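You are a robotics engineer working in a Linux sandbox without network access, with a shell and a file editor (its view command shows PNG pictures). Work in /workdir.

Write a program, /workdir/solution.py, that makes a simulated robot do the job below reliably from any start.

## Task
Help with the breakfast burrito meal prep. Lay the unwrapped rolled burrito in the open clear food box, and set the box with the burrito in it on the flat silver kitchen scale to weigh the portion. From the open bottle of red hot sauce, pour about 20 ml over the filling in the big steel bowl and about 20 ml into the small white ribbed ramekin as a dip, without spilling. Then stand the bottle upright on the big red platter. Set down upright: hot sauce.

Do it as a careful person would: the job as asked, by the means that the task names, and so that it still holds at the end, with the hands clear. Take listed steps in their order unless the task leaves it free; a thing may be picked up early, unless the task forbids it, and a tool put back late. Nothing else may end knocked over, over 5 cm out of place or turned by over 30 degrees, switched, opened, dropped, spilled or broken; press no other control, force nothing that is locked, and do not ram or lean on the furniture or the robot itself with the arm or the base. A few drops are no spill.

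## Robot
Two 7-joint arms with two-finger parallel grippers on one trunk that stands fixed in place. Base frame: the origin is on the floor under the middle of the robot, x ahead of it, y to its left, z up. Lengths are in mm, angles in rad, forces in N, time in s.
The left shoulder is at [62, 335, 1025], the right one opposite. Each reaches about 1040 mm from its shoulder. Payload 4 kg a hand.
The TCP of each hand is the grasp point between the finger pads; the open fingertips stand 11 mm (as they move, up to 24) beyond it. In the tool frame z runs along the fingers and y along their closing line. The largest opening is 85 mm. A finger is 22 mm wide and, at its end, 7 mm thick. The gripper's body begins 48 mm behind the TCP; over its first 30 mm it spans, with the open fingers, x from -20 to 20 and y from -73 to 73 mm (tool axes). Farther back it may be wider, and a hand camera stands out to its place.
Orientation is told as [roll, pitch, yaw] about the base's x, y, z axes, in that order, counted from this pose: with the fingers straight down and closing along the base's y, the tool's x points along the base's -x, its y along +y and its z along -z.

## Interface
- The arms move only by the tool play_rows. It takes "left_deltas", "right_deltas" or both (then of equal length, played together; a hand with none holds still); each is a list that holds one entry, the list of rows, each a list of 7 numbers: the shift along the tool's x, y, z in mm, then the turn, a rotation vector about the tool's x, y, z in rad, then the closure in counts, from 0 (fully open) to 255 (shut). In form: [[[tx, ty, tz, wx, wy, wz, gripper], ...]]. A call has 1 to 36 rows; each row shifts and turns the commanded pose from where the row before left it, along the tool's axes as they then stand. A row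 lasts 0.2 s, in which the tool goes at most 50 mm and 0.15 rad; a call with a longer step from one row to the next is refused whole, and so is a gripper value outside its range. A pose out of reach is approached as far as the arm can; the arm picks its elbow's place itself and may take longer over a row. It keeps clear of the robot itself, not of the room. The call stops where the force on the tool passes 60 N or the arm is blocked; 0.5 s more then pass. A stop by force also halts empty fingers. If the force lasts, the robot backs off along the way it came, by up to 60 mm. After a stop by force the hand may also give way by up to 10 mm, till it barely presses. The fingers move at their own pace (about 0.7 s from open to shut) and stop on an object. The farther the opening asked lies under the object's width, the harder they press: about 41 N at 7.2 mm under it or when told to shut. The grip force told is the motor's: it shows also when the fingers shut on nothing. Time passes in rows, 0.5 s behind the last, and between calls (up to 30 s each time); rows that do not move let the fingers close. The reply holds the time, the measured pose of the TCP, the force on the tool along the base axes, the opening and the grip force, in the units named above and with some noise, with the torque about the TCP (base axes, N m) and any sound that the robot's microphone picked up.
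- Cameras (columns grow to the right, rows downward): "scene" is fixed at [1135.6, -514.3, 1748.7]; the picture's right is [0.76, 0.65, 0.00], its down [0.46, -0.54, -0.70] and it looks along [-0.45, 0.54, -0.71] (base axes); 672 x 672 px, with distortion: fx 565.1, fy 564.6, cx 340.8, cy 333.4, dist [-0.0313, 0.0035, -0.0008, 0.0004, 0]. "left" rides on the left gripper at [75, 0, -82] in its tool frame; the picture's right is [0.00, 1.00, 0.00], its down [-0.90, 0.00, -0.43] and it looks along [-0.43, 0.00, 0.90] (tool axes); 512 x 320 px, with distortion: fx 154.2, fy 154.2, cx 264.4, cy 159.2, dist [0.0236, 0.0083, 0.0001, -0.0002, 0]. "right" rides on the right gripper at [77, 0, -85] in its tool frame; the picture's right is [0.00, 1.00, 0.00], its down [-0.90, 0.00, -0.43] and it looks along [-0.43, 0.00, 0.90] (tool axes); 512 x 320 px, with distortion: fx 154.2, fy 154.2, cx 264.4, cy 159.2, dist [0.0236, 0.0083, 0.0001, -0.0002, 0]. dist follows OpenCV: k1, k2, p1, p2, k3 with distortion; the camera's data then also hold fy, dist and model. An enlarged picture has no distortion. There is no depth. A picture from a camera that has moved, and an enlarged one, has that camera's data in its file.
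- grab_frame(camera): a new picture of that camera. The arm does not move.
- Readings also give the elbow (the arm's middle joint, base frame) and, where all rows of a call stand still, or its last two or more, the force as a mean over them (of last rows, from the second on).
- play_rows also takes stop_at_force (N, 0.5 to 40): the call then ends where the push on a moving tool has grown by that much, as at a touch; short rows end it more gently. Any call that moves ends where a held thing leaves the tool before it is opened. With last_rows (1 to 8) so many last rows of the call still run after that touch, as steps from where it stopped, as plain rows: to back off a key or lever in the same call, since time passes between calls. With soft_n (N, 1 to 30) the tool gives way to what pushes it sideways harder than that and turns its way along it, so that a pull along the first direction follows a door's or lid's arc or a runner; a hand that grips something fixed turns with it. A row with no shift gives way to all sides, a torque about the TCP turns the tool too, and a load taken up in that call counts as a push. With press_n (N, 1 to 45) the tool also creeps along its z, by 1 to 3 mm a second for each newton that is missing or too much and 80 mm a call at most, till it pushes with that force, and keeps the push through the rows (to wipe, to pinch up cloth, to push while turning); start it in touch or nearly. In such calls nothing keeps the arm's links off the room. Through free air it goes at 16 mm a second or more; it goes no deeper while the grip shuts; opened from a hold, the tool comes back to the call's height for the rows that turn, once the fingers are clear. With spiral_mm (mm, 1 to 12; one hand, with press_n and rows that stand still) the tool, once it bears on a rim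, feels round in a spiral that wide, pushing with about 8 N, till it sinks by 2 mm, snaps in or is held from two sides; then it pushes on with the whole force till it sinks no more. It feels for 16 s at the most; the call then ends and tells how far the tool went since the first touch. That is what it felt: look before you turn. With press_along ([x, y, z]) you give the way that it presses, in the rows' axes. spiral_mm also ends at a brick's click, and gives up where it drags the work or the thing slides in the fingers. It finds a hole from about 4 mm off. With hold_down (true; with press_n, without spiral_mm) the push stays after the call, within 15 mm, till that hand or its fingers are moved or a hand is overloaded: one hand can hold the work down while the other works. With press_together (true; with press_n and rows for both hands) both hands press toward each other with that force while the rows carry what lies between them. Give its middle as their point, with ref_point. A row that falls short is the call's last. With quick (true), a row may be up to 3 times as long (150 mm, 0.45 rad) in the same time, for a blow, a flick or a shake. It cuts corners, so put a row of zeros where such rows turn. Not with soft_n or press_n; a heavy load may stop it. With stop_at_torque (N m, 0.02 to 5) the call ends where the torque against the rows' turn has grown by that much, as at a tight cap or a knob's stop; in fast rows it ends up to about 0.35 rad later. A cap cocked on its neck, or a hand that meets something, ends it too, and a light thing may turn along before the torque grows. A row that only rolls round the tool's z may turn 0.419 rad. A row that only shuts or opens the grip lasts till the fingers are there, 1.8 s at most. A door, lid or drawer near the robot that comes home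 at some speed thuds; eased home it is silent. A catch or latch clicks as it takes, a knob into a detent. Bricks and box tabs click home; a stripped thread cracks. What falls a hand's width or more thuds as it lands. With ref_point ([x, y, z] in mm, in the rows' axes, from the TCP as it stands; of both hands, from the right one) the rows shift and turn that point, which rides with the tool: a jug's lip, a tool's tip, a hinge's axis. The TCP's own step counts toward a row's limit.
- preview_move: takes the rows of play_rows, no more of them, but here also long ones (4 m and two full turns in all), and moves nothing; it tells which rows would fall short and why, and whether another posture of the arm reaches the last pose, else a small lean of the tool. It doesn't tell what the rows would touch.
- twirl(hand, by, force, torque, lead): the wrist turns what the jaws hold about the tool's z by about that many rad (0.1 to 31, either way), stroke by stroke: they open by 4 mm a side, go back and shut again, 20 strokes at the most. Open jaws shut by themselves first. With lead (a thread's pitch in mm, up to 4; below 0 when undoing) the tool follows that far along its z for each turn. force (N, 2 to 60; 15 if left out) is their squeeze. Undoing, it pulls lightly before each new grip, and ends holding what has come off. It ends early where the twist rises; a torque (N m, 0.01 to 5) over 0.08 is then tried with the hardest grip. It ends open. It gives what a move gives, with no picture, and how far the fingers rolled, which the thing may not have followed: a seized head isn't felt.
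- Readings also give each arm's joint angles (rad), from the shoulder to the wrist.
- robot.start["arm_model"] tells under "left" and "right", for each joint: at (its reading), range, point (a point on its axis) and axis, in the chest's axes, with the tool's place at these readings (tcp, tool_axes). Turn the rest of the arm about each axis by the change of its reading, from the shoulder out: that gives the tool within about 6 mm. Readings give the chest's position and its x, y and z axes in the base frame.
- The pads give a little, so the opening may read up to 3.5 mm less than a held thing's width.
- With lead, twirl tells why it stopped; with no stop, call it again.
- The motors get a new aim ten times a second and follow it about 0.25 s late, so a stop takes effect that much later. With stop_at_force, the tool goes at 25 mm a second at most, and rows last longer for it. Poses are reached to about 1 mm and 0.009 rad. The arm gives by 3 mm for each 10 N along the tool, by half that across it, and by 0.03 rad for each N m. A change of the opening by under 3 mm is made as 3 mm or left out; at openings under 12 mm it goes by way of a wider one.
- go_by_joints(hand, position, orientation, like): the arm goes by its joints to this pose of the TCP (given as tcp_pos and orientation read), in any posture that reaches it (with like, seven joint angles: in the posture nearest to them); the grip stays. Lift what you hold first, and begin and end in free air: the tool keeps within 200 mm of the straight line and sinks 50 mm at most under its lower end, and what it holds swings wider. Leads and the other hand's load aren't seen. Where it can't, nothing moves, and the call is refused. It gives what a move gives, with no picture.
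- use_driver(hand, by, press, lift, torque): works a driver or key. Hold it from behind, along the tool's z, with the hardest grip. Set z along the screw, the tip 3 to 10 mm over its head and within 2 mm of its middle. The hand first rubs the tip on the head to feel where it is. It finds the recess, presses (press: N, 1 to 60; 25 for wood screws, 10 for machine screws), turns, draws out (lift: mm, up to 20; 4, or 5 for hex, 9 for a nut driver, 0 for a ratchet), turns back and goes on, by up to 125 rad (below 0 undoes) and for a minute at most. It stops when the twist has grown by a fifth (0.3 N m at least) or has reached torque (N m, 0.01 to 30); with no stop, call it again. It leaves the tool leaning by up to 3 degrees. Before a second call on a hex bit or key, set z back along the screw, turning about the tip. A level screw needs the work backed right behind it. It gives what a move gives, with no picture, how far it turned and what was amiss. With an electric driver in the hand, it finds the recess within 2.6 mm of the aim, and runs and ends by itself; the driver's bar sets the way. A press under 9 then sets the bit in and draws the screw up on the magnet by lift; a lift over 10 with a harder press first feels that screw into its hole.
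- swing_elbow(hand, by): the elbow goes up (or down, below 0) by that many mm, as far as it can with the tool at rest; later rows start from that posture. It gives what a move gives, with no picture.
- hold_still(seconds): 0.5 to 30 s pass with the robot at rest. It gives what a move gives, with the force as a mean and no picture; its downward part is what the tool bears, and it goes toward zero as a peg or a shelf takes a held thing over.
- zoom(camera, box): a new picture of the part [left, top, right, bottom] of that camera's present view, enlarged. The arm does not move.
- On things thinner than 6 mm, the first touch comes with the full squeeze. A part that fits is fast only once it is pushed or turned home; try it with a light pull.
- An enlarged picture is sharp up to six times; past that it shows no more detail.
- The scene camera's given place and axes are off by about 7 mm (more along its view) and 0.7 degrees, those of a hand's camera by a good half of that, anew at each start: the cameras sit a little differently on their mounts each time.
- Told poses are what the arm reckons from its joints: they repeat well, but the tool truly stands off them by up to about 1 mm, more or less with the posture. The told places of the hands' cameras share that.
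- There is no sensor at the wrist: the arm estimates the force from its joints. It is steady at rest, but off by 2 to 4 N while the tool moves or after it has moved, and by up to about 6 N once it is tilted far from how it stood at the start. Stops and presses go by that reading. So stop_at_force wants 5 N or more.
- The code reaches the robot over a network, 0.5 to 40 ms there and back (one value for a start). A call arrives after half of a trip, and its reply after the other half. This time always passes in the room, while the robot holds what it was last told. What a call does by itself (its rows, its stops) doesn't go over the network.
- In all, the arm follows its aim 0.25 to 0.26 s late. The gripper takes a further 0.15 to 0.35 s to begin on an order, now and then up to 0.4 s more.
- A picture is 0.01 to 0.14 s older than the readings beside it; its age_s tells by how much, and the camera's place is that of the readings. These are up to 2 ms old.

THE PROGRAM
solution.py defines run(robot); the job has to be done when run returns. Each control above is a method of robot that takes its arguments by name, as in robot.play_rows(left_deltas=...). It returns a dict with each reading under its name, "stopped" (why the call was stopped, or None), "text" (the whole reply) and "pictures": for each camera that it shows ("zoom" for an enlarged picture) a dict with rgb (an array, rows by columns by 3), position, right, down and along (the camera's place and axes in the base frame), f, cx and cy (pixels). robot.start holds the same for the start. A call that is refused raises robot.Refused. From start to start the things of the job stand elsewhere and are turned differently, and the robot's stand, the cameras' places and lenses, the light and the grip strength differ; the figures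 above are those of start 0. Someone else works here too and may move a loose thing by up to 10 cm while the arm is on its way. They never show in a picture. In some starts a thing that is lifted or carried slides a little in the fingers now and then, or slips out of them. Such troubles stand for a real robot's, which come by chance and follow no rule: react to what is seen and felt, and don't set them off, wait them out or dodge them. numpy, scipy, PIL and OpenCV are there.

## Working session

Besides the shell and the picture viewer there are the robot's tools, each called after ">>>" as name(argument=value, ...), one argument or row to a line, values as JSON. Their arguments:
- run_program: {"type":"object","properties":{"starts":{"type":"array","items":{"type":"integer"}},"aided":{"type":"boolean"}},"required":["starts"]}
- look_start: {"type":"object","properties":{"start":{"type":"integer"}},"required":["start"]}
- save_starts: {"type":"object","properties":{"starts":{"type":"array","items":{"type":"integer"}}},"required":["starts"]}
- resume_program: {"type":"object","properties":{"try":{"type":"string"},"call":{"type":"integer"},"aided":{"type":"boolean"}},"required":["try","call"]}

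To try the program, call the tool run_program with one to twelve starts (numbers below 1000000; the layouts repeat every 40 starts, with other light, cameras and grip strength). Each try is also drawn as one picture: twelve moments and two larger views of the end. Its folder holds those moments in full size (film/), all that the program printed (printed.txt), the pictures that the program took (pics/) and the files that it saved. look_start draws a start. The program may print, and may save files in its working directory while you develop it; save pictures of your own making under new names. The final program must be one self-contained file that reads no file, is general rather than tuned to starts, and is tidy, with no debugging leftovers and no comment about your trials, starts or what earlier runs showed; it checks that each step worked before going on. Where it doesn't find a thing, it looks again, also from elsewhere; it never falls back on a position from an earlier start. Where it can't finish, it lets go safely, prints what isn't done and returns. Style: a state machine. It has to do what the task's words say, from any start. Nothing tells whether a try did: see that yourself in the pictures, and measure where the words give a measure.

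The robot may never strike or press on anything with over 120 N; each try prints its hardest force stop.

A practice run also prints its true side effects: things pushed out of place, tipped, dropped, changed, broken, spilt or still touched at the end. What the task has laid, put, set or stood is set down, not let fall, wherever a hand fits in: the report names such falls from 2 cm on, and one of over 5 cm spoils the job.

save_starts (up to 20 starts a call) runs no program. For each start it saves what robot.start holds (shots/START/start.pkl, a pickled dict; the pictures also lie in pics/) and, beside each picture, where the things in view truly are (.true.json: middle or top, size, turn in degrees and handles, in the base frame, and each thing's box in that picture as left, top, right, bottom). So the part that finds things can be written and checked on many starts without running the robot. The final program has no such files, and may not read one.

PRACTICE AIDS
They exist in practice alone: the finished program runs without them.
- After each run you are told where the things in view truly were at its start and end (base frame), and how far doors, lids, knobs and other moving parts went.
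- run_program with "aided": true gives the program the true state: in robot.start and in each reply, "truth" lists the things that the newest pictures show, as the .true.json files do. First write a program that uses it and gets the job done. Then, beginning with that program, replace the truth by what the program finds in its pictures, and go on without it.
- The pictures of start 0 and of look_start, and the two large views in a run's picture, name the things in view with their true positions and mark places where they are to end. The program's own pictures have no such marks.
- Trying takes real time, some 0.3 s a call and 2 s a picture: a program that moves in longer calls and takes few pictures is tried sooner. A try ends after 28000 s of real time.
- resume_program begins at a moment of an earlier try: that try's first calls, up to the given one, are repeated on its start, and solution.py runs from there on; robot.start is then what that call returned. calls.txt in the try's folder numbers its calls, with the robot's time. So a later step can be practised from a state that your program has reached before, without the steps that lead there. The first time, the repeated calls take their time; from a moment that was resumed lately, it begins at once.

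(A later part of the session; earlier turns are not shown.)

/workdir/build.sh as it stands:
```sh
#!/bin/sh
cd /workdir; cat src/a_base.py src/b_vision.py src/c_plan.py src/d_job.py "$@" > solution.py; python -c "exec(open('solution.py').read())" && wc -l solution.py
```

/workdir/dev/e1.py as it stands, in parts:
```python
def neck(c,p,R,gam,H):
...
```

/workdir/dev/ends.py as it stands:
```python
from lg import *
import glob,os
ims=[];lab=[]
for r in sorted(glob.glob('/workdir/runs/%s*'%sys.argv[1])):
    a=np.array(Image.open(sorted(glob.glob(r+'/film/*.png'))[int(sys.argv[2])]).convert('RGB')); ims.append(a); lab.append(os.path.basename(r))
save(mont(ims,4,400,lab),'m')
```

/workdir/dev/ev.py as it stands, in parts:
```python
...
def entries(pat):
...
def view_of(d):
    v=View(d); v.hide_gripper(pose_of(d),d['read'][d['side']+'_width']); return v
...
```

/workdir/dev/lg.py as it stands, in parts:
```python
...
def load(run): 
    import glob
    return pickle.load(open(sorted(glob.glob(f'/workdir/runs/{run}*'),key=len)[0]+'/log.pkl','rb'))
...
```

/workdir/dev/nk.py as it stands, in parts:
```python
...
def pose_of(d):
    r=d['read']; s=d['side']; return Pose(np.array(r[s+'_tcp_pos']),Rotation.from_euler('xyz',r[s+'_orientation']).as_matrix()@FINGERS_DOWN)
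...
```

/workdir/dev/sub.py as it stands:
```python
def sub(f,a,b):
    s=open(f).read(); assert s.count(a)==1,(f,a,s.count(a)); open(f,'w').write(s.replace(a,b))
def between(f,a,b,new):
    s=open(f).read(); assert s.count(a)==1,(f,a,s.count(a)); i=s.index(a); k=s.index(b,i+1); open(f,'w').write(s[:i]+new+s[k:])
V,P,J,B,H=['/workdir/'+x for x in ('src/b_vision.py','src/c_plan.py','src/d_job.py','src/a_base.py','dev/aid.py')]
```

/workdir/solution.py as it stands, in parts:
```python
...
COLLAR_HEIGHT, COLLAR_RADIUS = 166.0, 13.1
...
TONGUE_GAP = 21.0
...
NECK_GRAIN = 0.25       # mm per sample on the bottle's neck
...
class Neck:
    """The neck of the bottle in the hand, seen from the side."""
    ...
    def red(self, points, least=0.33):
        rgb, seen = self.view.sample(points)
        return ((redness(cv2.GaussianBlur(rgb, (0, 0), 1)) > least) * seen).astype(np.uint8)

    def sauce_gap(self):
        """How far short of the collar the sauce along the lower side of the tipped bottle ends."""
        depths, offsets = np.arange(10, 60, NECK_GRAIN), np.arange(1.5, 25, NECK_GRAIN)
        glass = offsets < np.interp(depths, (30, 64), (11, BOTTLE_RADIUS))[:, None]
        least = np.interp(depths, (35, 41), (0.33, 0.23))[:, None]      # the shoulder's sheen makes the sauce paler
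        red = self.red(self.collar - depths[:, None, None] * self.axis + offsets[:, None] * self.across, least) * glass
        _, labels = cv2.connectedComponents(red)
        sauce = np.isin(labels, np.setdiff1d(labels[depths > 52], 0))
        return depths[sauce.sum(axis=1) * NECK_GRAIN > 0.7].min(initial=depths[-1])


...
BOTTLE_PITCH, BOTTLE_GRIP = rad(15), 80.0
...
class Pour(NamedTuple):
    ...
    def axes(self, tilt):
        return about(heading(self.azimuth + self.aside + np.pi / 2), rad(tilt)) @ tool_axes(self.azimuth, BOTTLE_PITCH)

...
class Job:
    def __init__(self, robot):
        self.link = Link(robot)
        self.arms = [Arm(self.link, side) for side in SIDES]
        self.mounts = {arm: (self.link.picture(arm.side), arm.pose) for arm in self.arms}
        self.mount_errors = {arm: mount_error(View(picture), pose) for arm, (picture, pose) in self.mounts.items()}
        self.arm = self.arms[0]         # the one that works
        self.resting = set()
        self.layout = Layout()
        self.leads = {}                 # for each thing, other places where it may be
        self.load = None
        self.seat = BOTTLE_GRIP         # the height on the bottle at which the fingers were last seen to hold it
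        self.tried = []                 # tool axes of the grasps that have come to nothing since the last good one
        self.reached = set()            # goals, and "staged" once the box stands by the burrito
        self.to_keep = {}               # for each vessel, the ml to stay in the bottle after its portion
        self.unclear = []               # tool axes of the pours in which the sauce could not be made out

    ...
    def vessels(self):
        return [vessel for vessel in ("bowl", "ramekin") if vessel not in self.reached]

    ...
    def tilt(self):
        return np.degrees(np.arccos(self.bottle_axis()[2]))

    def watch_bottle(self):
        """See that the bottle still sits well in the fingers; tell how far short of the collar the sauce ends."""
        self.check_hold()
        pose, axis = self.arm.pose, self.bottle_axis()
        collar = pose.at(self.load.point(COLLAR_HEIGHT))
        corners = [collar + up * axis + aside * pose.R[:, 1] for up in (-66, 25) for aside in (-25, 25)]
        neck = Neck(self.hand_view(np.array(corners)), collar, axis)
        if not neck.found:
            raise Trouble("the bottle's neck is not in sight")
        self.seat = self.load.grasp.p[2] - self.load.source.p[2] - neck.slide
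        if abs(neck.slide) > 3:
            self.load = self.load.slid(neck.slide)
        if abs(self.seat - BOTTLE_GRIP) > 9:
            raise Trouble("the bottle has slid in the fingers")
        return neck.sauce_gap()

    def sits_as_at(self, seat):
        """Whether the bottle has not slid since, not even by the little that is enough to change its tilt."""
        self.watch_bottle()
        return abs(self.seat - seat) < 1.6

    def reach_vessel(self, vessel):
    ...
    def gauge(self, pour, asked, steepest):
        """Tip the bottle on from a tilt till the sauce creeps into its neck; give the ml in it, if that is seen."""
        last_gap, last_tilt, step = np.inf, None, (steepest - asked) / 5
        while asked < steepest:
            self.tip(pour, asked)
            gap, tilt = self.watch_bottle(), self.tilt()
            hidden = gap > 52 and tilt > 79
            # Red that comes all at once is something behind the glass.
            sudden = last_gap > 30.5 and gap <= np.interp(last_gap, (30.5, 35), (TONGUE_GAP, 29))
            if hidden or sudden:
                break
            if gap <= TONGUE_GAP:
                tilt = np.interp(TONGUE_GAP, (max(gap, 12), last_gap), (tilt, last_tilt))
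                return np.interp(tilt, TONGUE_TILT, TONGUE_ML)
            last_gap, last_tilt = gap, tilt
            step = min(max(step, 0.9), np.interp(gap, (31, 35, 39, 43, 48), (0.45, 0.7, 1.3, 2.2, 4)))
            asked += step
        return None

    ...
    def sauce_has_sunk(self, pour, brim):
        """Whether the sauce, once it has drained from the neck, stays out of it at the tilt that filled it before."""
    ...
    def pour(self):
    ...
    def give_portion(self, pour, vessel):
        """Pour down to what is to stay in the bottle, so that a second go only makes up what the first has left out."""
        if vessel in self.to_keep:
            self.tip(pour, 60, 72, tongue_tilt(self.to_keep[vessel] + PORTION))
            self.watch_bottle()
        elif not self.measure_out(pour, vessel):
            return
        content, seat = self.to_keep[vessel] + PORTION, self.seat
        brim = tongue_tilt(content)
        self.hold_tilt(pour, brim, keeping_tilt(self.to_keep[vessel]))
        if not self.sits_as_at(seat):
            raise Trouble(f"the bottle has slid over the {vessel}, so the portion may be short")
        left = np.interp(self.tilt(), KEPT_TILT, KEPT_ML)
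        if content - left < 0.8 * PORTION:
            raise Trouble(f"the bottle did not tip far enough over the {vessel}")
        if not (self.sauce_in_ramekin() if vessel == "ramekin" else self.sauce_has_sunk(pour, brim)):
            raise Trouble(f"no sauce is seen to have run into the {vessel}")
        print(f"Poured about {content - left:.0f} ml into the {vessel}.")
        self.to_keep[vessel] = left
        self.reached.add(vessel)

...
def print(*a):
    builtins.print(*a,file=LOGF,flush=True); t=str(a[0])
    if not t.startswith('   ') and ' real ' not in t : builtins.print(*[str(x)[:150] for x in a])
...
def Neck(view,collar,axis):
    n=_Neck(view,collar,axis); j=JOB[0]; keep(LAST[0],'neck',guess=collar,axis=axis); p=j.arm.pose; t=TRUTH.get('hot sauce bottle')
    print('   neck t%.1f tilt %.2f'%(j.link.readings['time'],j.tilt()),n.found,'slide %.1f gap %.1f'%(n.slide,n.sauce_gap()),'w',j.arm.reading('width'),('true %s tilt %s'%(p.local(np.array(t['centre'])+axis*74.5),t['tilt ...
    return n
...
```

```bash
cd /workdir/dev; python - <<'E'
from sub import *
sub(V,'''    def sauce_gap(self):''','''    def collar_sides(self):
        """How far the collar seems to stand out to the left and the right: less when it has swung away."""
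        heights, offsets = np.arange(-6, 6, NECK_GRAIN), np.arange(7, 24, NECK_GRAIN)
        spine = self.collar + heights[:, None, None] * self.axis
        reds = (self.red(spine + side * offsets[:, None] * self.view.axes[0], 0.23) for side in (-1, 1))
        return [offsets[red.sum(axis=0) * NECK_GRAIN <= 1.5].min(initial=offsets[-1]) for red in reds]

    def sauce_gap(self):''')
sub(J,'''        self.seat = BOTTLE_GRIP         # the height on the bottle at which the fingers were last seen to hold it
''','''        self.seat = None                # how the bottle was last seen to sit: the grip's height, the collar's sides
''')
sub(J,'''        self.seat = self.load.grasp.p[2] - self.load.source.p[2] - neck.slide
''','''        height, sides = self.load.grasp.p[2] - self.load.source.p[2] - neck.slide, neck.collar_sides()
        self.seat = np.array([height, *sides])
''')
sub(J,'''        if abs(self.seat - BOTTLE_GRIP) > 9:
''','''        if abs(height - BOTTLE_GRIP) > 9 or (self.vessels() and sum(sides) < 1.8 * COLLAR_RADIUS):
''')
sub(J,'''        """Whether the bottle has not slid since, not even by the little that is enough to change its tilt."""
        self.watch_bottle()
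        return abs(self.seat - seat) < 1.6
''','''        """Whether the bottle has not slid or swung since, even by the little that is enough to change its tilt."""
        self.watch_bottle()
        slide, *growth = self.seat - seat
        return abs(slide) < 1.6 and max(min(growth), -max(growth)) < 0.9
''')
sub(J,'sudden = last_gap > 30.5 and gap <= np.interp(last_gap, (30.5, 35), (TONGUE_GAP, 29))','sudden = last_gap > 34 and gap <= np.interp(last_gap, (34, 38), (TONGUE_GAP, 29))')
sub(J,'''self.sauce_has_sunk(pour, brim)):
            raise''','''self.sauce_has_sunk(pour, brim)):
            self.to_keep, self.unclear = {}, [pour.axes(90)]
            raise''')
E
cat > t_sides.py <<'E'
from ev import *
import itertools
out=[]
for d in entries(sys.argv[1]):
    if d['tag']!='neck': continue
    n=Neck(view_of(d),d['guess'],d['axis']); P=pose_of(d)
    out.append((d['run'],d['read']['time'],np.degrees(np.arccos(d['axis'][2])),np.array(n.collar_sides()),n.slide,P.R,n.found))
T=np.array([o[3].sum() for o in out]); print(np.percentile(T,[0,.5,1,2,5,50,95]))
print([(o[0],round(o[1]),round(o[2]),o[3].sum(),o[4]) for o in out if o[3].sum()<25 and not(o[0]=='036_start22' and 260<o[1]<300)])
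C=[];last=None
for o in out:
    if o[2]<5 or (last and last[0]!=o[0]): last=None
    if o[2]>80:
        if last and abs(last[2]-o[2])<6 and np.abs(last[5]-o[5]).max()<.15:
            s=o[3]-last[3]; C.append((max(s.min(),-s.max()),o[0],round(o[1])))
        last=o
C.sort(reverse=True); print(len(C),C[:12])
E
python t_sides.py 022,023,024,025,027,028,033,034,036 | sed 's/np.float64//g'; cd ..; ./build.sh; awk 'length>120' solution.py
```

```text
[20.  20.5 24.5 25.5 26.2 28.2 32. ]
[('023_start23', 300, 0, (24.25), (-0.5)), ('023_start38', 189, 0, (21.75), (-17.25)), ('024_start0', 252, 0, (24.25), (1.25)), ('024_start4', 258, 45, (24.75), (-1.75)), ('027_start2025', 224, 45, (24.75), (-1.25)), ('027_start2025', 246, 89, (24.75), (-1.5)), ('027_start2025', 257, 45, (24.5), (-0.75)), ('027_start2025', 262, 91, (24.75), (-1.5)), ('027_start2025', 262, 91, (24.75), (-1.25)), ('027_start2025', 263, 92, (24.5), (-1.25)), ('027_start2025', 264, 92, (24.75), (-1.5)), ('027_start2025', 265, 92, (24.75), (-1.5)), ('027_start2025', 265, 93, (24.75), (-1.75)), ('027_start2025', 269, 45, (24.5), (-1.0)), ('027_start2025', 294, 0, (24.5), (-0.5)), ('033_start20', 331, 0, (23.25), (2.0)), ('033_start3', 218, 1, (22.5), (-25.0)), ('036_start14', 330, 45, (24.75), (0.5)), ('036_start14', 342, 45, (24.75), (0.75)), ('036_start22', 260, 45, (20.25), (0.0)), ('036_start38', 510, 0, (22.5), (0.0)), ('036_start4', 597, 0, (24.75), (-9.75))]
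1242 [((1.75), '027_start2025', 246), ((1.25), '036_start4', 403), ((1.25), '034_start27', 200), ((1.25), '034_start16', 202), ((1.25), '023_start37', 260), ((0.75), '024_start4', 206), ((0.5), '036_start38', 180), ((0.5), '036_start38', 173), ((0.5), '036_start38', 172), ((0.5), '034_start31', 204), ((0.5), '033_start36', 248), ((0.5), '033_start20', 240)]
1611 solution.py
```

```bash
cd /workdir; ./build.sh; python - <<'E'
import ast,re
s=open('solution.py').read(); t=ast.parse(s)
names=set()
for n in ast.walk(t):
    if isinstance(n,(ast.FunctionDef,ast.ClassDef)): names.add(n.name)
    if isinstance(n,ast.Name) and isinstance(n.ctx,ast.Store): names.add(n.id)
    if isinstance(n,ast.Attribute) and isinstance(n.ctx,ast.Store): names.add(n.attr)
    if isinstance(n,ast.alias): names.add(n.asname or n.name)
print([n for n in sorted(names) if len(re.findall(r'\b%s\b'%n,s))<2])
print([l for l in s.split('\n') if re.search(r'\b(trial|truth|debug|start \d|run \d|open\()',l,re.I)])
E
cp solution.py v/plain_037.py
```

```text
1611 solution.py
['choose', 'inspect', 'lay_burrito', 'recover', 'stage_box', 'stand_bottle', 'survey', 'take_bottle', 'take_box', 'take_burrito', 'weigh_box']
[]
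```

>>> run_program(
  starts=[5009,5051,5093,5136,5177,5219,5261,5305,5346,5388,5430,5472],
)

```text
start 5009: the program ran to its end; ended at 382 s after 207 calls; force stops 0; side effects: none; picture: runs/037_start5009/film.png
truly, at the start (base frame, mm): rolled burrito middle [716.0, 172.0, 932.0]; food box middle [802.0, 600.0, 940.0], turned -143.0 degrees; kitchen scale pan top [598.0, 410.0, 928.0], turned -90.0 degrees; hot sauce bottle middle [640.0, -174.0, 1001.0], turned -84.0 degrees; steel mixing bowl middle [954.0, -57.0, 963.0], turned 180.0 degrees; ramekin middle [885.0, 287.0, 933.0], turned -44.0 degrees; red platter top [614.0, 81.0, 914.0], turned 180.0 degrees; kitchen scale tare button middle [494.0, 355.0, 929.0], slid to -0.0 (shut 0.0, open 2.0); lid middle [550.0, -180.0, 919.0], turned 180.0 degrees; kitchen scale middle [580.0, 410.0, 919.0], turned -90.0 degrees; red platter middle [614.0, 101.0, 922.0], turned 180.0 degrees
truly, at the end (base frame, mm): rolled burrito middle [716.0, 172.0, 932.0]; food box middle [802.0, 600.0, 940.0], turned -143.0 degrees; kitchen scale pan top [598.0, 410.0, 928.0], turned -90.0 degrees; hot sauce bottle middle [640.0, -174.0, 1001.0], turned -84.0 degrees; steel mixing bowl middle [954.0, -57.0, 963.0], turned 180.0 degrees; ramekin middle [885.0, 287.0, 933.0], turned -44.0 degrees; red platter top [614.0, 81.0, 914.0], turned 180.0 degrees
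truly, parts that move: kitchen scale tare button slides from 0 (shut) to 2 (open) mm: -0 at the start, -0 to -0 on the way, -0 at the end
TAKE_BOX: found no way to grip the box
TAKE_BOX: found no way to grip the box
TAKE_BOX: found no way to grip the box
TAKE_BOX: found no way to grip the box
TAKE_BOX: found no way to grip the box
TAKE_BOX: found no way to grip the box
TAKE_BOX: found no way to grip the box
TAKE_BOX: found no way to grip the box
TAKE_BOX: found no way to grip the box
TAKE_BOX: found no way to grip the box
TAKE_BOX: found no way to grip the box
TAKE_BOX: found no way to grip the box
TAKE_BOX: found no way to grip the box
TAKE_BOX: found no way to grip the box
TAKE_BOX: found no way to grip the box
TAKE_BOX: found no way to grip the box
Not done: lay the burrito in the box; set the box on the scale; pour sauce over the filling; pour sauce into the ramekin; stand the bottle on the platter

start 5051: the program ran to its end; ended at 344 s after 227 calls; force stops 0; side effects: none; picture: runs/037_start5051/film.png
truly, at the start (base frame, mm): rolled burrito middle [716.0, 172.0, 932.0]; food box top [841.0, 474.0, 914.0], turned -138.0 degrees; food box middle [841.0, 474.0, 940.0], turned -138.0 degrees; kitchen scale pan top [598.0, 410.0, 928.0], turned -90.0 degrees; hot sauce bottle middle [678.0, -207.0, 1001.0], turned -14.0 degrees; steel mixing bowl middle [954.0, -57.0, 963.0], turned 180.0 degrees; ramekin middle [946.0, 277.0, 933.0], turned -177.0 degrees; red platter top [614.0, 81.0, 914.0], turned 180.0 degrees; lid middle [550.0, -180.0, 919.0], turned 180.0 degrees; kitchen scale tare button middle [494.0, 355.0, 929.0], slid to -0.0 (shut 0.0, open 2.0); red platter middle [614.0, 101.0, 922.0], turned 180.0 degrees
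truly, at the end (base frame, mm): rolled burrito middle [606.0, 415.0, 947.0]; food box top [599.0, 408.0, 932.0], turned -180.0 degrees; food box middle [599.0, 408.0, 958.0], turned -180.0 degrees; kitchen scale pan top [598.0, 410.0, 928.0], turned -90.0 degrees; hot sauce bottle middle [615.0, 101.0, 1005.0], turned 25.0 degrees; steel mixing bowl middle [954.0, -57.0, 963.0], turned 180.0 degrees; ramekin middle [946.0, 277.0, 933.0], turned -177.0 degrees; red platter top [614.0, 81.0, 914.0], turned 180.0 degrees
truly, parts that move: kitchen scale tare button slides from 0 (shut) to 2 (open) mm: -0 at the start, -0 to -0 on the way, -0 at the end
Poured about 22 ml into the bowl.
Poured about 18 ml into the ramekin.
The job is done.

start 5093: the program ran to its end; ended at 568 s after 360 calls; force stops 0; side effects: none; picture: runs/037_start5093/film.png
truly, at the start (base frame, mm): rolled burrito middle [716.0, 122.0, 932.0]; food box top [858.0, 391.0, 914.0], turned 28.0 degrees; food box middle [858.0, 391.0, 940.0], turned 28.0 degrees; kitchen scale pan top [598.0, 360.0, 928.0], turned -90.0 degrees; hot sauce bottle middle [638.0, -201.0, 1001.0], turned -39.0 degrees; steel mixing bowl middle [954.0, -107.0, 963.0], turned 180.0 degrees; ramekin middle [898.0, 194.0, 933.0], turned 86.0 degrees; red platter top [614.0, 31.0, 914.0], turned 180.0 degrees; kitchen scale tare button middle [494.0, 305.0, 929.0], slid to -0.0 (shut 0.0, open 2.0); lid middle [550.0, -230.0, 919.0], turned 180.0 degrees; red platter middle [614.0, 51.0, 922.0], turned 180.0 degrees
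truly, at the end (base frame, mm): rolled burrito middle [602.0, 364.0, 947.0]; food box top [598.0, 357.0, 932.0], turned 0.0 degrees; food box middle [598.0, 357.0, 958.0], turned 0.0 degrees; kitchen scale pan top [598.0, 360.0, 928.0], turned -90.0 degrees; hot sauce bottle middle [615.0, 48.0, 1005.0], turned -2.0 degrees; steel mixing bowl middle [954.0, -107.0, 963.0], turned 180.0 degrees; ramekin middle [898.0, 194.0, 933.0], turned 86.0 degrees; red platter top [614.0, 31.0, 914.0], turned 180.0 degrees
truly, parts that move: kitchen scale tare button slides from 0 (shut) to 2 (open) mm: -0 at the start, -0 to -0 on the way, -0 at the end
POUR: the left arm stopped: stopped in row 5 (left hand): the held thing left the tool; the commanded pose is now the measured one
POUR: the bottle has slid in the fingers
TAKE_BOTTLE: the bottle has slid in the fingers
Poured about 20 ml into the bowl.
POUR: the bottle has slid in the fingers
Poured about 21 ml into the ramekin.
The job is done.

start 5136: the program ran to its end; ended at 363 s after 256 calls; force stops 0; side effects: none; picture: runs/037_start5136/film.png
truly, at the start (base frame, mm): rolled burrito middle [766.0, 72.0, 932.0]; food box top [953.0, 327.0, 914.0], turned 133.0 degrees; food box middle [953.0, 327.0, 940.0], turned 133.0 degrees; kitchen scale pan top [648.0, 310.0, 928.0], turned -90.0 degrees; hot sauce bottle middle [730.0, -259.0, 1001.0], turned 37.0 degrees; steel mixing bowl middle [1004.0, -157.0, 963.0], turned 180.0 degrees; ramekin middle [927.0, 138.0, 933.0], turned 25.0 degrees; red platter top [664.0, -19.0, 914.0], turned 180.0 degrees; kitchen scale tare button middle [544.0, 255.0, 929.0], slid to -0.0 (shut 0.0, open 2.0); lid middle [600.0, -280.0,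 919.0], turned 180.0 degrees; kitchen scale middle [630.0, 310.0, 919.0], turned -90.0 degrees
truly, at the end (base frame, mm): rolled burrito middle [662.0, 319.0, 947.0]; food box top [654.0, 312.0, 932.0], turned -180.0 degrees; food box middle [654.0, 312.0, 958.0], turned -180.0 degrees; kitchen scale pan top [648.0, 310.0, 928.0], turned -90.0 degrees; hot sauce bottle middle [669.0, -3.0, 1005.0], turned 63.0 degrees; steel mixing bowl middle [1004.0, -157.0, 963.0], turned 180.0 degrees; ramekin middle [927.0, 138.0, 933.0], turned 25.0 degrees; red platter top [664.0, -19.0, 914.0], turned 180.0 degrees
truly, parts that move: kitchen scale tare button slides from 0 (shut) to 2 (open) mm: -0 at the start, -0 to -0 on the way, -0 at the end; island right drawer slides from 0 (shut) to 360 (open) mm: 0 at the start, 0 to 0 on the way, 0 at the end; island middle top drawer slides from 0 (shut) to 360 (open) mm: 0 at the start, 0 to 0 on the way, 0 at the end
Poured about 20 ml into the bowl.
Poured about 21 ml into the ramekin.
The job is done.

start 5177: the program ran to its end; ended at 326 s after 218 calls; force stops 0; side effects: none; picture: runs/037_start5177/film.png
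truly, at the start (base frame, mm): rolled burrito middle [716.0, 122.0, 932.0]; food box top [887.0, 481.0, 914.0], turned 161.0 degrees; food box middle [887.0, 481.0, 940.0], turned 161.0 degrees; kitchen scale pan top [598.0, 360.0, 928.0], turned -90.0 degrees; hot sauce bottle middle [642.0, -263.0, 1001.0], turned -138.0 degrees; steel mixing bowl middle [954.0, -107.0, 963.0], turned 180.0 degrees; ramekin middle [880.0, 150.0, 933.0], turned 180.0 degrees; red platter top [614.0, 31.0, 914.0], turned 180.0 degrees; kitchen scale tare button middle [494.0, 305.0, 929.0], slid to -0.0 (shut 0.0, open 2.0); lid middle [550.0, -230.0, 919.0], turned 180.0 degrees; red platter middle [614.0, 51.0, 922.0], turned 180.0 degrees; kitchen scale middle [580.0, 360.0, 919.0], turned -90.0 degrees
truly, at the end (base frame, mm): rolled burrito middle [597.0, 367.0, 947.0]; food box top [592.0, 362.0, 932.0], turned -179.0 degrees; food box middle [592.0, 362.0, 958.0], turned -179.0 degrees; kitchen scale pan top [598.0, 360.0, 928.0], turned -90.0 degrees; hot sauce bottle middle [613.0, 51.0, 1005.0], turned -109.0 degrees; steel mixing bowl middle [954.0, -107.0, 963.0], turned 180.0 degrees; ramekin middle [880.0, 150.0, 933.0], turned 180.0 degrees; red platter top [614.0, 31.0, 914.0], turned 180.0 degrees
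truly, parts that move: kitchen scale tare button slides from 0 (shut) to 2 (open) mm: -0 at the start, -0 to -0 on the way, -0 at the end; island right drawer slides from 0 (shut) to 360 (open) mm: 0 at the start, 0 to 0 on the way, 0 at the end; island middle top drawer slides from 0 (shut) to 360 (open) mm: 0 at the start, 0 to 0 on the way, 0 at the end
Poured about 20 ml into the bowl.
Poured about 21 ml into the ramekin.
The job is done.

start 5219: the program ran to its end; ended at 342 s after 216 calls; force stops 0; side effects: none; picture: runs/037_start5219/film.png
truly, at the start (base frame, mm): rolled burrito middle [716.0, 122.0, 932.0]; food box top [925.0, 436.0, 914.0], turned 89.0 degrees; food box middle [925.0, 436.0, 940.0], turned 89.0 degrees; kitchen scale pan top [598.0, 360.0, 928.0], turned -90.0 degrees; hot sauce bottle middle [693.0, -265.0, 1001.0], turned -3.0 degrees; steel mixing bowl middle [954.0, -107.0, 963.0], turned 180.0 degrees; ramekin middle [953.0, 260.0, 933.0], turned -13.0 degrees; red platter top [614.0, 31.0, 914.0], turned 180.0 degrees; kitchen scale tare button middle [494.0, 305.0, 929.0], slid to -0.0 (shut 0.0, open 2.0); lid middle [550.0, -230.0, 919.0], turned 180.0 degrees; kitchen scale middle [580.0, 360.0, 919.0], turned -90.0 degrees; red platter middle [614.0, 51.0, 922.0], turned 180.0 degrees
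truly, at the end (base frame, mm): rolled burrito middle [603.0, 366.0, 947.0]; food box top [598.0, 358.0, 932.0], turned 180.0 degrees; food box middle [598.0, 358.0, 958.0], turned 180.0 degrees; kitchen scale pan top [598.0, 360.0, 928.0], turned -90.0 degrees; hot sauce bottle middle [619.0, 45.0, 1005.0], turned 28.0 degrees; steel mixing bowl middle [954.0, -107.0, 963.0], turned 180.0 degrees; ramekin middle [953.0, 260.0, 933.0], turned -13.0 degrees; red platter top [614.0, 31.0, 914.0], turned 180.0 degrees
truly, parts that move: kitchen scale tare button slides from 0 (shut) to 2 (open) mm: -0 at the start, -0 to -0 on the way, -0 at the end
Poured about 20 ml into the bowl.
Poured about 20 ml into the ramekin.
The job is done.

start 5261: the program ran to its end; ended at 350 s after 223 calls; force stops 0; side effects: none; picture: runs/037_start5261/film.png
truly, at the start (base frame, mm): rolled burrito middle [716.0, 122.0, 932.0]; food box top [826.0, 532.0, 914.0], turned 131.0 degrees; food box middle [826.0, 532.0, 940.0], turned 131.0 degrees; kitchen scale pan top [598.0, 360.0, 928.0], turned -90.0 degrees; hot sauce bottle middle [654.0, -211.0, 1001.0], turned 124.0 degrees; steel mixing bowl middle [954.0, -107.0, 963.0], turned 180.0 degrees; ramekin middle [919.0, 231.0, 933.0], turned -126.0 degrees; red platter top [614.0, 31.0, 914.0], turned 180.0 degrees; kitchen scale tare button middle [494.0, 305.0, 929.0], slid to -0.0 (shut 0.0, open 2.0); lid middle [550.0, -230.0, 919.0], turned 180.0 degrees; red platter middle [614.0, 51.0, 922.0], turned 180.0 degrees; kitchen scale middle [580.0, 360.0, 919.0], turned -90.0 degrees
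truly, at the end (base frame, mm): rolled burrito middle [601.0, 370.0, 947.0]; food box top [598.0, 364.0, 932.0], turned 180.0 degrees; food box middle [598.0, 364.0, 958.0], turned 180.0 degrees; kitchen scale pan top [598.0, 360.0, 928.0], turned -90.0 degrees; hot sauce bottle middle [616.0, 52.0, 1005.0], turned 150.0 degrees; steel mixing bowl middle [954.0, -107.0, 963.0], turned 180.0 degrees; ramekin middle [919.0, 231.0, 933.0], turned -126.0 degrees; red platter top [614.0, 31.0, 914.0], turned 180.0 degrees
truly, parts that move: kitchen scale tare button slides from 0 (shut) to 2 (open) mm: -0 at the start, -0 to -0 on the way, -0 at the end; island right drawer slides from 0 (shut) to 360 (open) mm: 0 at the start, 0 to 0 on the way, 0 at the end
Poured about 21 ml into the bowl.
Poured about 19 ml into the ramekin.
The job is done.

start 5305: the program ran to its end; ended at 327 s after 211 calls; force stops 0; side effects: none; picture: runs/037_start5305/film.png
truly, at the start (base frame, mm): rolled burrito middle [716.0, 122.0, 932.0]; food box top [841.0, 350.0, 914.0], turned 170.0 degrees; food box middle [841.0, 350.0, 940.0], turned 170.0 degrees; kitchen scale pan top [598.0, 360.0, 928.0], turned -90.0 degrees; hot sauce bottle middle [718.0, -264.0, 1001.0], turned -117.0 degrees; steel mixing bowl middle [954.0, -107.0, 963.0], turned 180.0 degrees; ramekin middle [889.0, 122.0, 933.0], turned 79.0 degrees; red platter top [614.0, 31.0, 914.0], turned 180.0 degrees; lid middle [550.0, -230.0, 919.0], turned 180.0 degrees; kitchen scale tare button middle [494.0, 305.0, 929.0], slid to -0.0 (shut 0.0, open 2.0); red platter middle [614.0, 51.0, 922.0], turned 180.0 degrees; kitchen scale middle [580.0, 360.0, 919.0], turned -90.0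 degrees
truly, at the end (base frame, mm): rolled burrito middle [602.0, 369.0, 947.0]; food box top [599.0, 362.0, 932.0], turned 180.0 degrees; food box middle [599.0, 362.0, 958.0], turned 180.0 degrees; kitchen scale pan top [598.0, 360.0, 928.0], turned -90.0 degrees; hot sauce bottle middle [616.0, 51.0, 1005.0], turned -101.0 degrees; steel mixing bowl middle [954.0, -107.0, 963.0], turned 180.0 degrees; ramekin middle [889.0, 122.0, 933.0], turned 79.0 degrees; red platter top [614.0, 31.0, 914.0], turned 180.0 degrees
truly, parts that move: kitchen scale tare button slides from 0 (shut) to 2 (open) mm: -0 at the start, -0 to -0 on the way, -0 at the end
Poured about 21 ml into the bowl.
Poured about 20 ml into the ramekin.
The job is done.

start 5346: the program ran to its end; ended at 328 s after 208 calls; force stops 0; side effects: none; picture: runs/037_start5346/film.png
truly, at the start (base frame, mm): rolled burrito middle [716.0, 172.0, 932.0]; food box top [770.0, 588.0, 914.0], turned -166.0 degrees; food box middle [770.0, 588.0, 940.0], turned -166.0 degrees; kitchen scale pan top [598.0, 410.0, 928.0], turned -90.0 degrees; hot sauce bottle middle [665.0, -200.0, 1001.0], turned -45.0 degrees; steel mixing bowl middle [954.0, -57.0, 963.0], turned 180.0 degrees; ramekin middle [861.0, 399.0, 933.0], turned -97.0 degrees; red platter top [614.0, 81.0, 914.0], turned 180.0 degrees; kitchen scale tare button middle [494.0, 355.0, 929.0], slid to -0.0 (shut 0.0, open 2.0); lid middle [550.0, -180.0, 919.0], turned 180.0 degrees; kitchen scale middle [580.0, 410.0, 919.0], turned -90.0 degrees; red platter middle [614.0, 101.0, 922.0], turned 180.0 degrees
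truly, at the end (base frame, mm): rolled burrito middle [601.0, 414.0, 947.0]; food box top [595.0, 408.0, 932.0], turned -180.0 degrees; food box middle [595.0, 408.0, 958.0], turned -180.0 degrees; kitchen scale pan top [598.0, 410.0, 928.0], turned -90.0 degrees; hot sauce bottle middle [613.0, 100.0, 1005.0], turned -7.0 degrees; steel mixing bowl middle [954.0, -57.0, 963.0], turned 180.0 degrees; ramekin middle [861.0, 399.0, 933.0], turned -97.0 degrees; red platter top [614.0, 81.0, 914.0], turned 180.0 degrees
truly, parts that move: kitchen scale tare button slides from 0 (shut) to 2 (open) mm: -0 at the start, -0 to -0 on the way, -0 at the end
Poured about 22 ml into the bowl.
Poured about 20 ml into the ramekin.
The job is done.

start 5388: the program ran to its end; ended at 327 s after 219 calls; force stops 0; side effects: none; picture: runs/037_start5388/film.png
truly, at the start (base frame, mm): rolled burrito middle [716.0, 72.0, 932.0]; food box top [912.0, 303.0, 914.0], turned -146.0 degrees; food box middle [912.0, 303.0, 940.0], turned -146.0 degrees; kitchen scale pan top [598.0, 310.0, 928.0], turned -90.0 degrees; hot sauce bottle middle [659.0, -286.0, 1001.0], turned -122.0 degrees; steel mixing bowl middle [954.0, -157.0, 963.0], turned 180.0 degrees; ramekin middle [891.0, 130.0, 933.0], turned -92.0 degrees; red platter top [614.0, -19.0, 914.0], turned 180.0 degrees; kitchen scale tare button middle [494.0, 255.0, 929.0], slid to -0.0 (shut 0.0, open 2.0); lid middle [550.0, -280.0, 919.0], turned 180.0 degrees; kitchen scale middle [580.0, 310.0, 919.0], turned -90.0 degrees
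truly, at the end (base frame, mm): rolled burrito middle [609.0, 315.0, 947.0]; food box top [599.0, 307.0, 932.0], turned -180.0 degrees; food box middle [599.0, 307.0, 958.0], turned -180.0 degrees; kitchen scale pan top [598.0, 310.0, 928.0], turned -90.0 degrees; hot sauce bottle middle [615.0, -2.0, 1005.0], turned -106.0 degrees; steel mixing bowl middle [954.0, -157.0, 963.0], turned 180.0 degrees; ramekin middle [891.0, 130.0, 933.0], turned -92.0 degrees; red platter top [614.0, -19.0, 914.0], turned 180.0 degrees
truly, parts that move: kitchen scale tare button slides from 0 (shut) to 2 (open) mm: -0 at the start, -0 to -0 on the way, -0 at the end; island right drawer slides from 0 (shut) to 360 (open) mm: 0 at the start, 0 to 0 on the way, 0 at the end
Poured about 18 ml into the bowl.
Poured about 21 ml into the ramekin.
The job is done.

start 5430: the program ran to its end; ended at 343 s after 222 calls; force stops 0; side effects: none; picture: runs/037_start5430/film.png
truly, at the start (base frame, mm): rolled burrito middle [716.0, 122.0, 932.0]; food box top [982.0, 314.0, 914.0], turned -81.0 degrees; food box middle [982.0, 314.0, 940.0], turned -81.0 degrees; kitchen scale pan top [598.0, 360.0, 928.0], turned -90.0 degrees; hot sauce bottle middle [643.0, -255.0, 1001.0], turned 97.0 degrees; steel mixing bowl middle [954.0, -107.0, 963.0], turned 180.0 degrees; ramekin middle [904.0, 130.0, 933.0], turned 92.0 degrees; red platter top [614.0, 31.0, 914.0], turned 180.0 degrees; kitchen scale tare button middle [494.0, 305.0, 929.0], slid to -0.0 (shut 0.0, open 2.0); lid middle [550.0, -230.0, 919.0], turned 180.0 degrees; kitchen scale middle [580.0, 360.0, 919.0], turned -90.0 degrees
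truly, at the end (base frame, mm): rolled burrito middle [600.0, 367.0, 947.0]; food box top [596.0, 361.0, 932.0], turned 0.0 degrees; food box middle [596.0, 361.0, 958.0], turned 0.0 degrees; kitchen scale pan top [598.0, 360.0, 928.0], turned -90.0 degrees; hot sauce bottle middle [614.0, 50.0, 1005.0], turned 125.0 degrees; steel mixing bowl middle [954.0, -107.0, 963.0], turned 180.0 degrees; ramekin middle [904.0, 130.0, 933.0], turned 92.0 degrees; red platter top [614.0, 31.0, 914.0], turned 180.0 degrees
truly, parts that move: kitchen scale tare button slides from 0 (shut) to 2 (open) mm: -0 at the start, -0 to -0 on the way, -0 at the end; island middle top drawer slides from 0 (shut) to 360 (open) mm: 0 at the start, 0 to 0 on the way, 0 at the end
Poured about 22 ml into the bowl.
Poured about 21 ml into the ramekin.
The job is done.

start 5472: the program ran to its end; ended at 384 s after 251 calls; force stops 0; side effects: none; picture: runs/037_start5472/film.png
truly, at the start (base frame, mm): rolled burrito middle [716.0, 22.0, 932.0]; food box top [822.0, 364.0, 914.0], turned 164.0 degrees; food box middle [822.0, 364.0, 940.0], turned 164.0 degrees; kitchen scale pan top [598.0, 260.0, 928.0], turned -90.0 degrees; hot sauce bottle middle [609.0, -370.0, 1001.0], turned 84.0 degrees; steel mixing bowl middle [954.0, -207.0, 963.0], turned 180.0 degrees; ramekin middle [993.0, 150.0, 933.0], turned 167.0 degrees; red platter top [614.0, -69.0, 914.0], turned 180.0 degrees; kitchen scale tare button middle [494.0, 205.0, 929.0], slid to -0.0 (shut 0.0, open 2.0); kitchen scale middle [580.0, 260.0, 919.0], turned -90.0 degrees; lid middle [550.0, -330.0, 919.0], turned 180.0 degrees; red platter middle [614.0, -49.0, 922.0], turned 180.0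 degrees
truly, at the end (base frame, mm): rolled burrito middle [603.0, 269.0, 947.0]; food box top [597.0, 263.0, 932.0], turned -180.0 degrees; food box middle [597.0, 263.0, 958.0], turned -180.0 degrees; kitchen scale pan top [598.0, 260.0, 928.0], turned -90.0 degrees; hot sauce bottle middle [613.0, -47.0, 1005.0], turned 101.0 degrees; steel mixing bowl middle [954.0, -207.0, 963.0], turned 180.0 degrees; ramekin middle [993.0, 150.0, 933.0], turned 167.0 degrees; red platter top [614.0, -69.0, 914.0], turned 180.0 degrees
truly, parts that move: kitchen scale tare button slides from 0 (shut) to 2 (open) mm: -0 at the start, -0 to -0 on the way, -0 at the end; island right drawer slides from 0 (shut) to 360 (open) mm: 0 at the start, 0 to 0 on the way, 0 at the end
TAKE_BOX: the left arm stopped: stopped in row 6 (left hand): the held thing left the tool; the commanded pose is now the measured one
WEIGH_BOX: the scale is no longer in sight
Poured about 21 ml into the bowl.
Poured about 20 ml into the ramekin.
The job is done.
```

```bash
cd /workdir; ls runs | grep 037; cd dev; python ends.py 037 11; cat ../runs/037_start5009/printed.txt | head -40; ls ../runs/037_start5009 ../runs/037_start5009/pics
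```

```text
037_start5009
037_start5051
037_start5093
037_start5136
037_start5177
037_start5219
037_start5261
037_start5305
037_start5346
037_start5388
037_start5430
037_start5472
TAKE_BOX: found no way to grip the box
TAKE_BOX: found no way to grip the box
TAKE_BOX: found no way to grip the box
TAKE_BOX: found no way to grip the box
TAKE_BOX: found no way to grip the box
TAKE_BOX: found no way to grip the box
TAKE_BOX: found no way to grip the box
TAKE_BOX: found no way to grip the box
TAKE_BOX: found no way to grip the box
TAKE_BOX: found no way to grip the box
TAKE_BOX: found no way to grip the box
TAKE_BOX: found no way to grip the box
TAKE_BOX: found no way to grip the box
TAKE_BOX: found no way to grip the box
TAKE_BOX: found no way to grip the box
TAKE_BOX: found no way to grip the box
Not done: lay the burrito in the box; set the box on the scale; pour sauce over the filling; pour sauce into the ramekin; stand the bottle on the platter
../runs/037_start5009:
calls.txt
film
film.png
pics
printed.txt
solution.py

../runs/037_start5009/pics:
000_left.json
000_left.png
000_right.json
000_right.png
000_scene.json
000_scene.png
001_left.json
001_left.png
002_right.json
002_right.png
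003_scene.json
003_scene.png
010_zoom.json
010_zoom.png
016_zoom.json
016_zoom.png
020_zoom.json
020_zoom.png
024_zoom.json
024_zoom.png
031_zoom.json
031_zoom.png
034_zoom.json
034_zoom.png
040_zoom.json
040_zoom.png
041_scene.json
041_scene.png
045_zoom.json
045_zoom.png
051_zoom.json
051_zoom.png
058_zoom.json
058_zoom.png
064_zoom.json
064_zoom.png
068_zoom.json
068_zoom.png
069_scene.json
069_scene.png
075_zoom.json
075_zoom.png
081_zoom.json
081_zoom.png
084_zoom.json
084_zoom.png
088_zoom.json
088_zoom.png
091_zoom.json
091_zoom.png
095_zoom.json
095_zoom.png
098_zoom.json
098_zoom.png
101_zoom.json
101_zoom.png
105_zoom.json
105_zoom.png
108_zoom.json
108_zoom.png
111_zoom.json
111_zoom.png
115_zoom.json
115_zoom.png
118_zoom.json
118_zoom.png
121_zoom.json
121_zoom.png
124_zoom.json
124_zoom.png
128_zoom.json
128_zoom.png
131_zoom.json
131_zoom.png
134_zoom.json
134_zoom.png
137_zoom.json
137_zoom.png
141_zoom.json
141_zoom.png
144_zoom.json
144_zoom.png
147_zoom.json
147_zoom.png
150_zoom.json
150_zoom.png
153_zoom.json
153_zoom.png
157_zoom.json
157_zoom.png
160_zoom.json
160_zoom.png
163_zoom.json
163_zoom.png
167_zoom.json
167_zoom.png
170_zoom.json
170_zoom.png
173_zoom.json
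173_zoom.png
176_zoom.json
176_zoom.png
179_zoom.json
179_zoom.png
183_zoom.json
183_zoom.png
186_zoom.json
186_zoom.png
189_zoom.json
189_zoom.png
192_zoom.json
192_zoom.png
196_zoom.json
196_zoom.png
199_zoom.json
199_zoom.png
202_zoom.json
202_zoom.png
205_zoom.json
205_zoom.png
208_zoom.json
208_zoom.png
212_zoom.json
212_zoom.png
215_zoom.json
215_zoom.png
218_zoom.json
218_zoom.png
221_zoom.json
221_zoom.png
224_zoom.json
224_zoom.png
228_zoom.json
228_zoom.png
231_zoom.json
231_zoom.png
234_zoom.json
234_zoom.png
```

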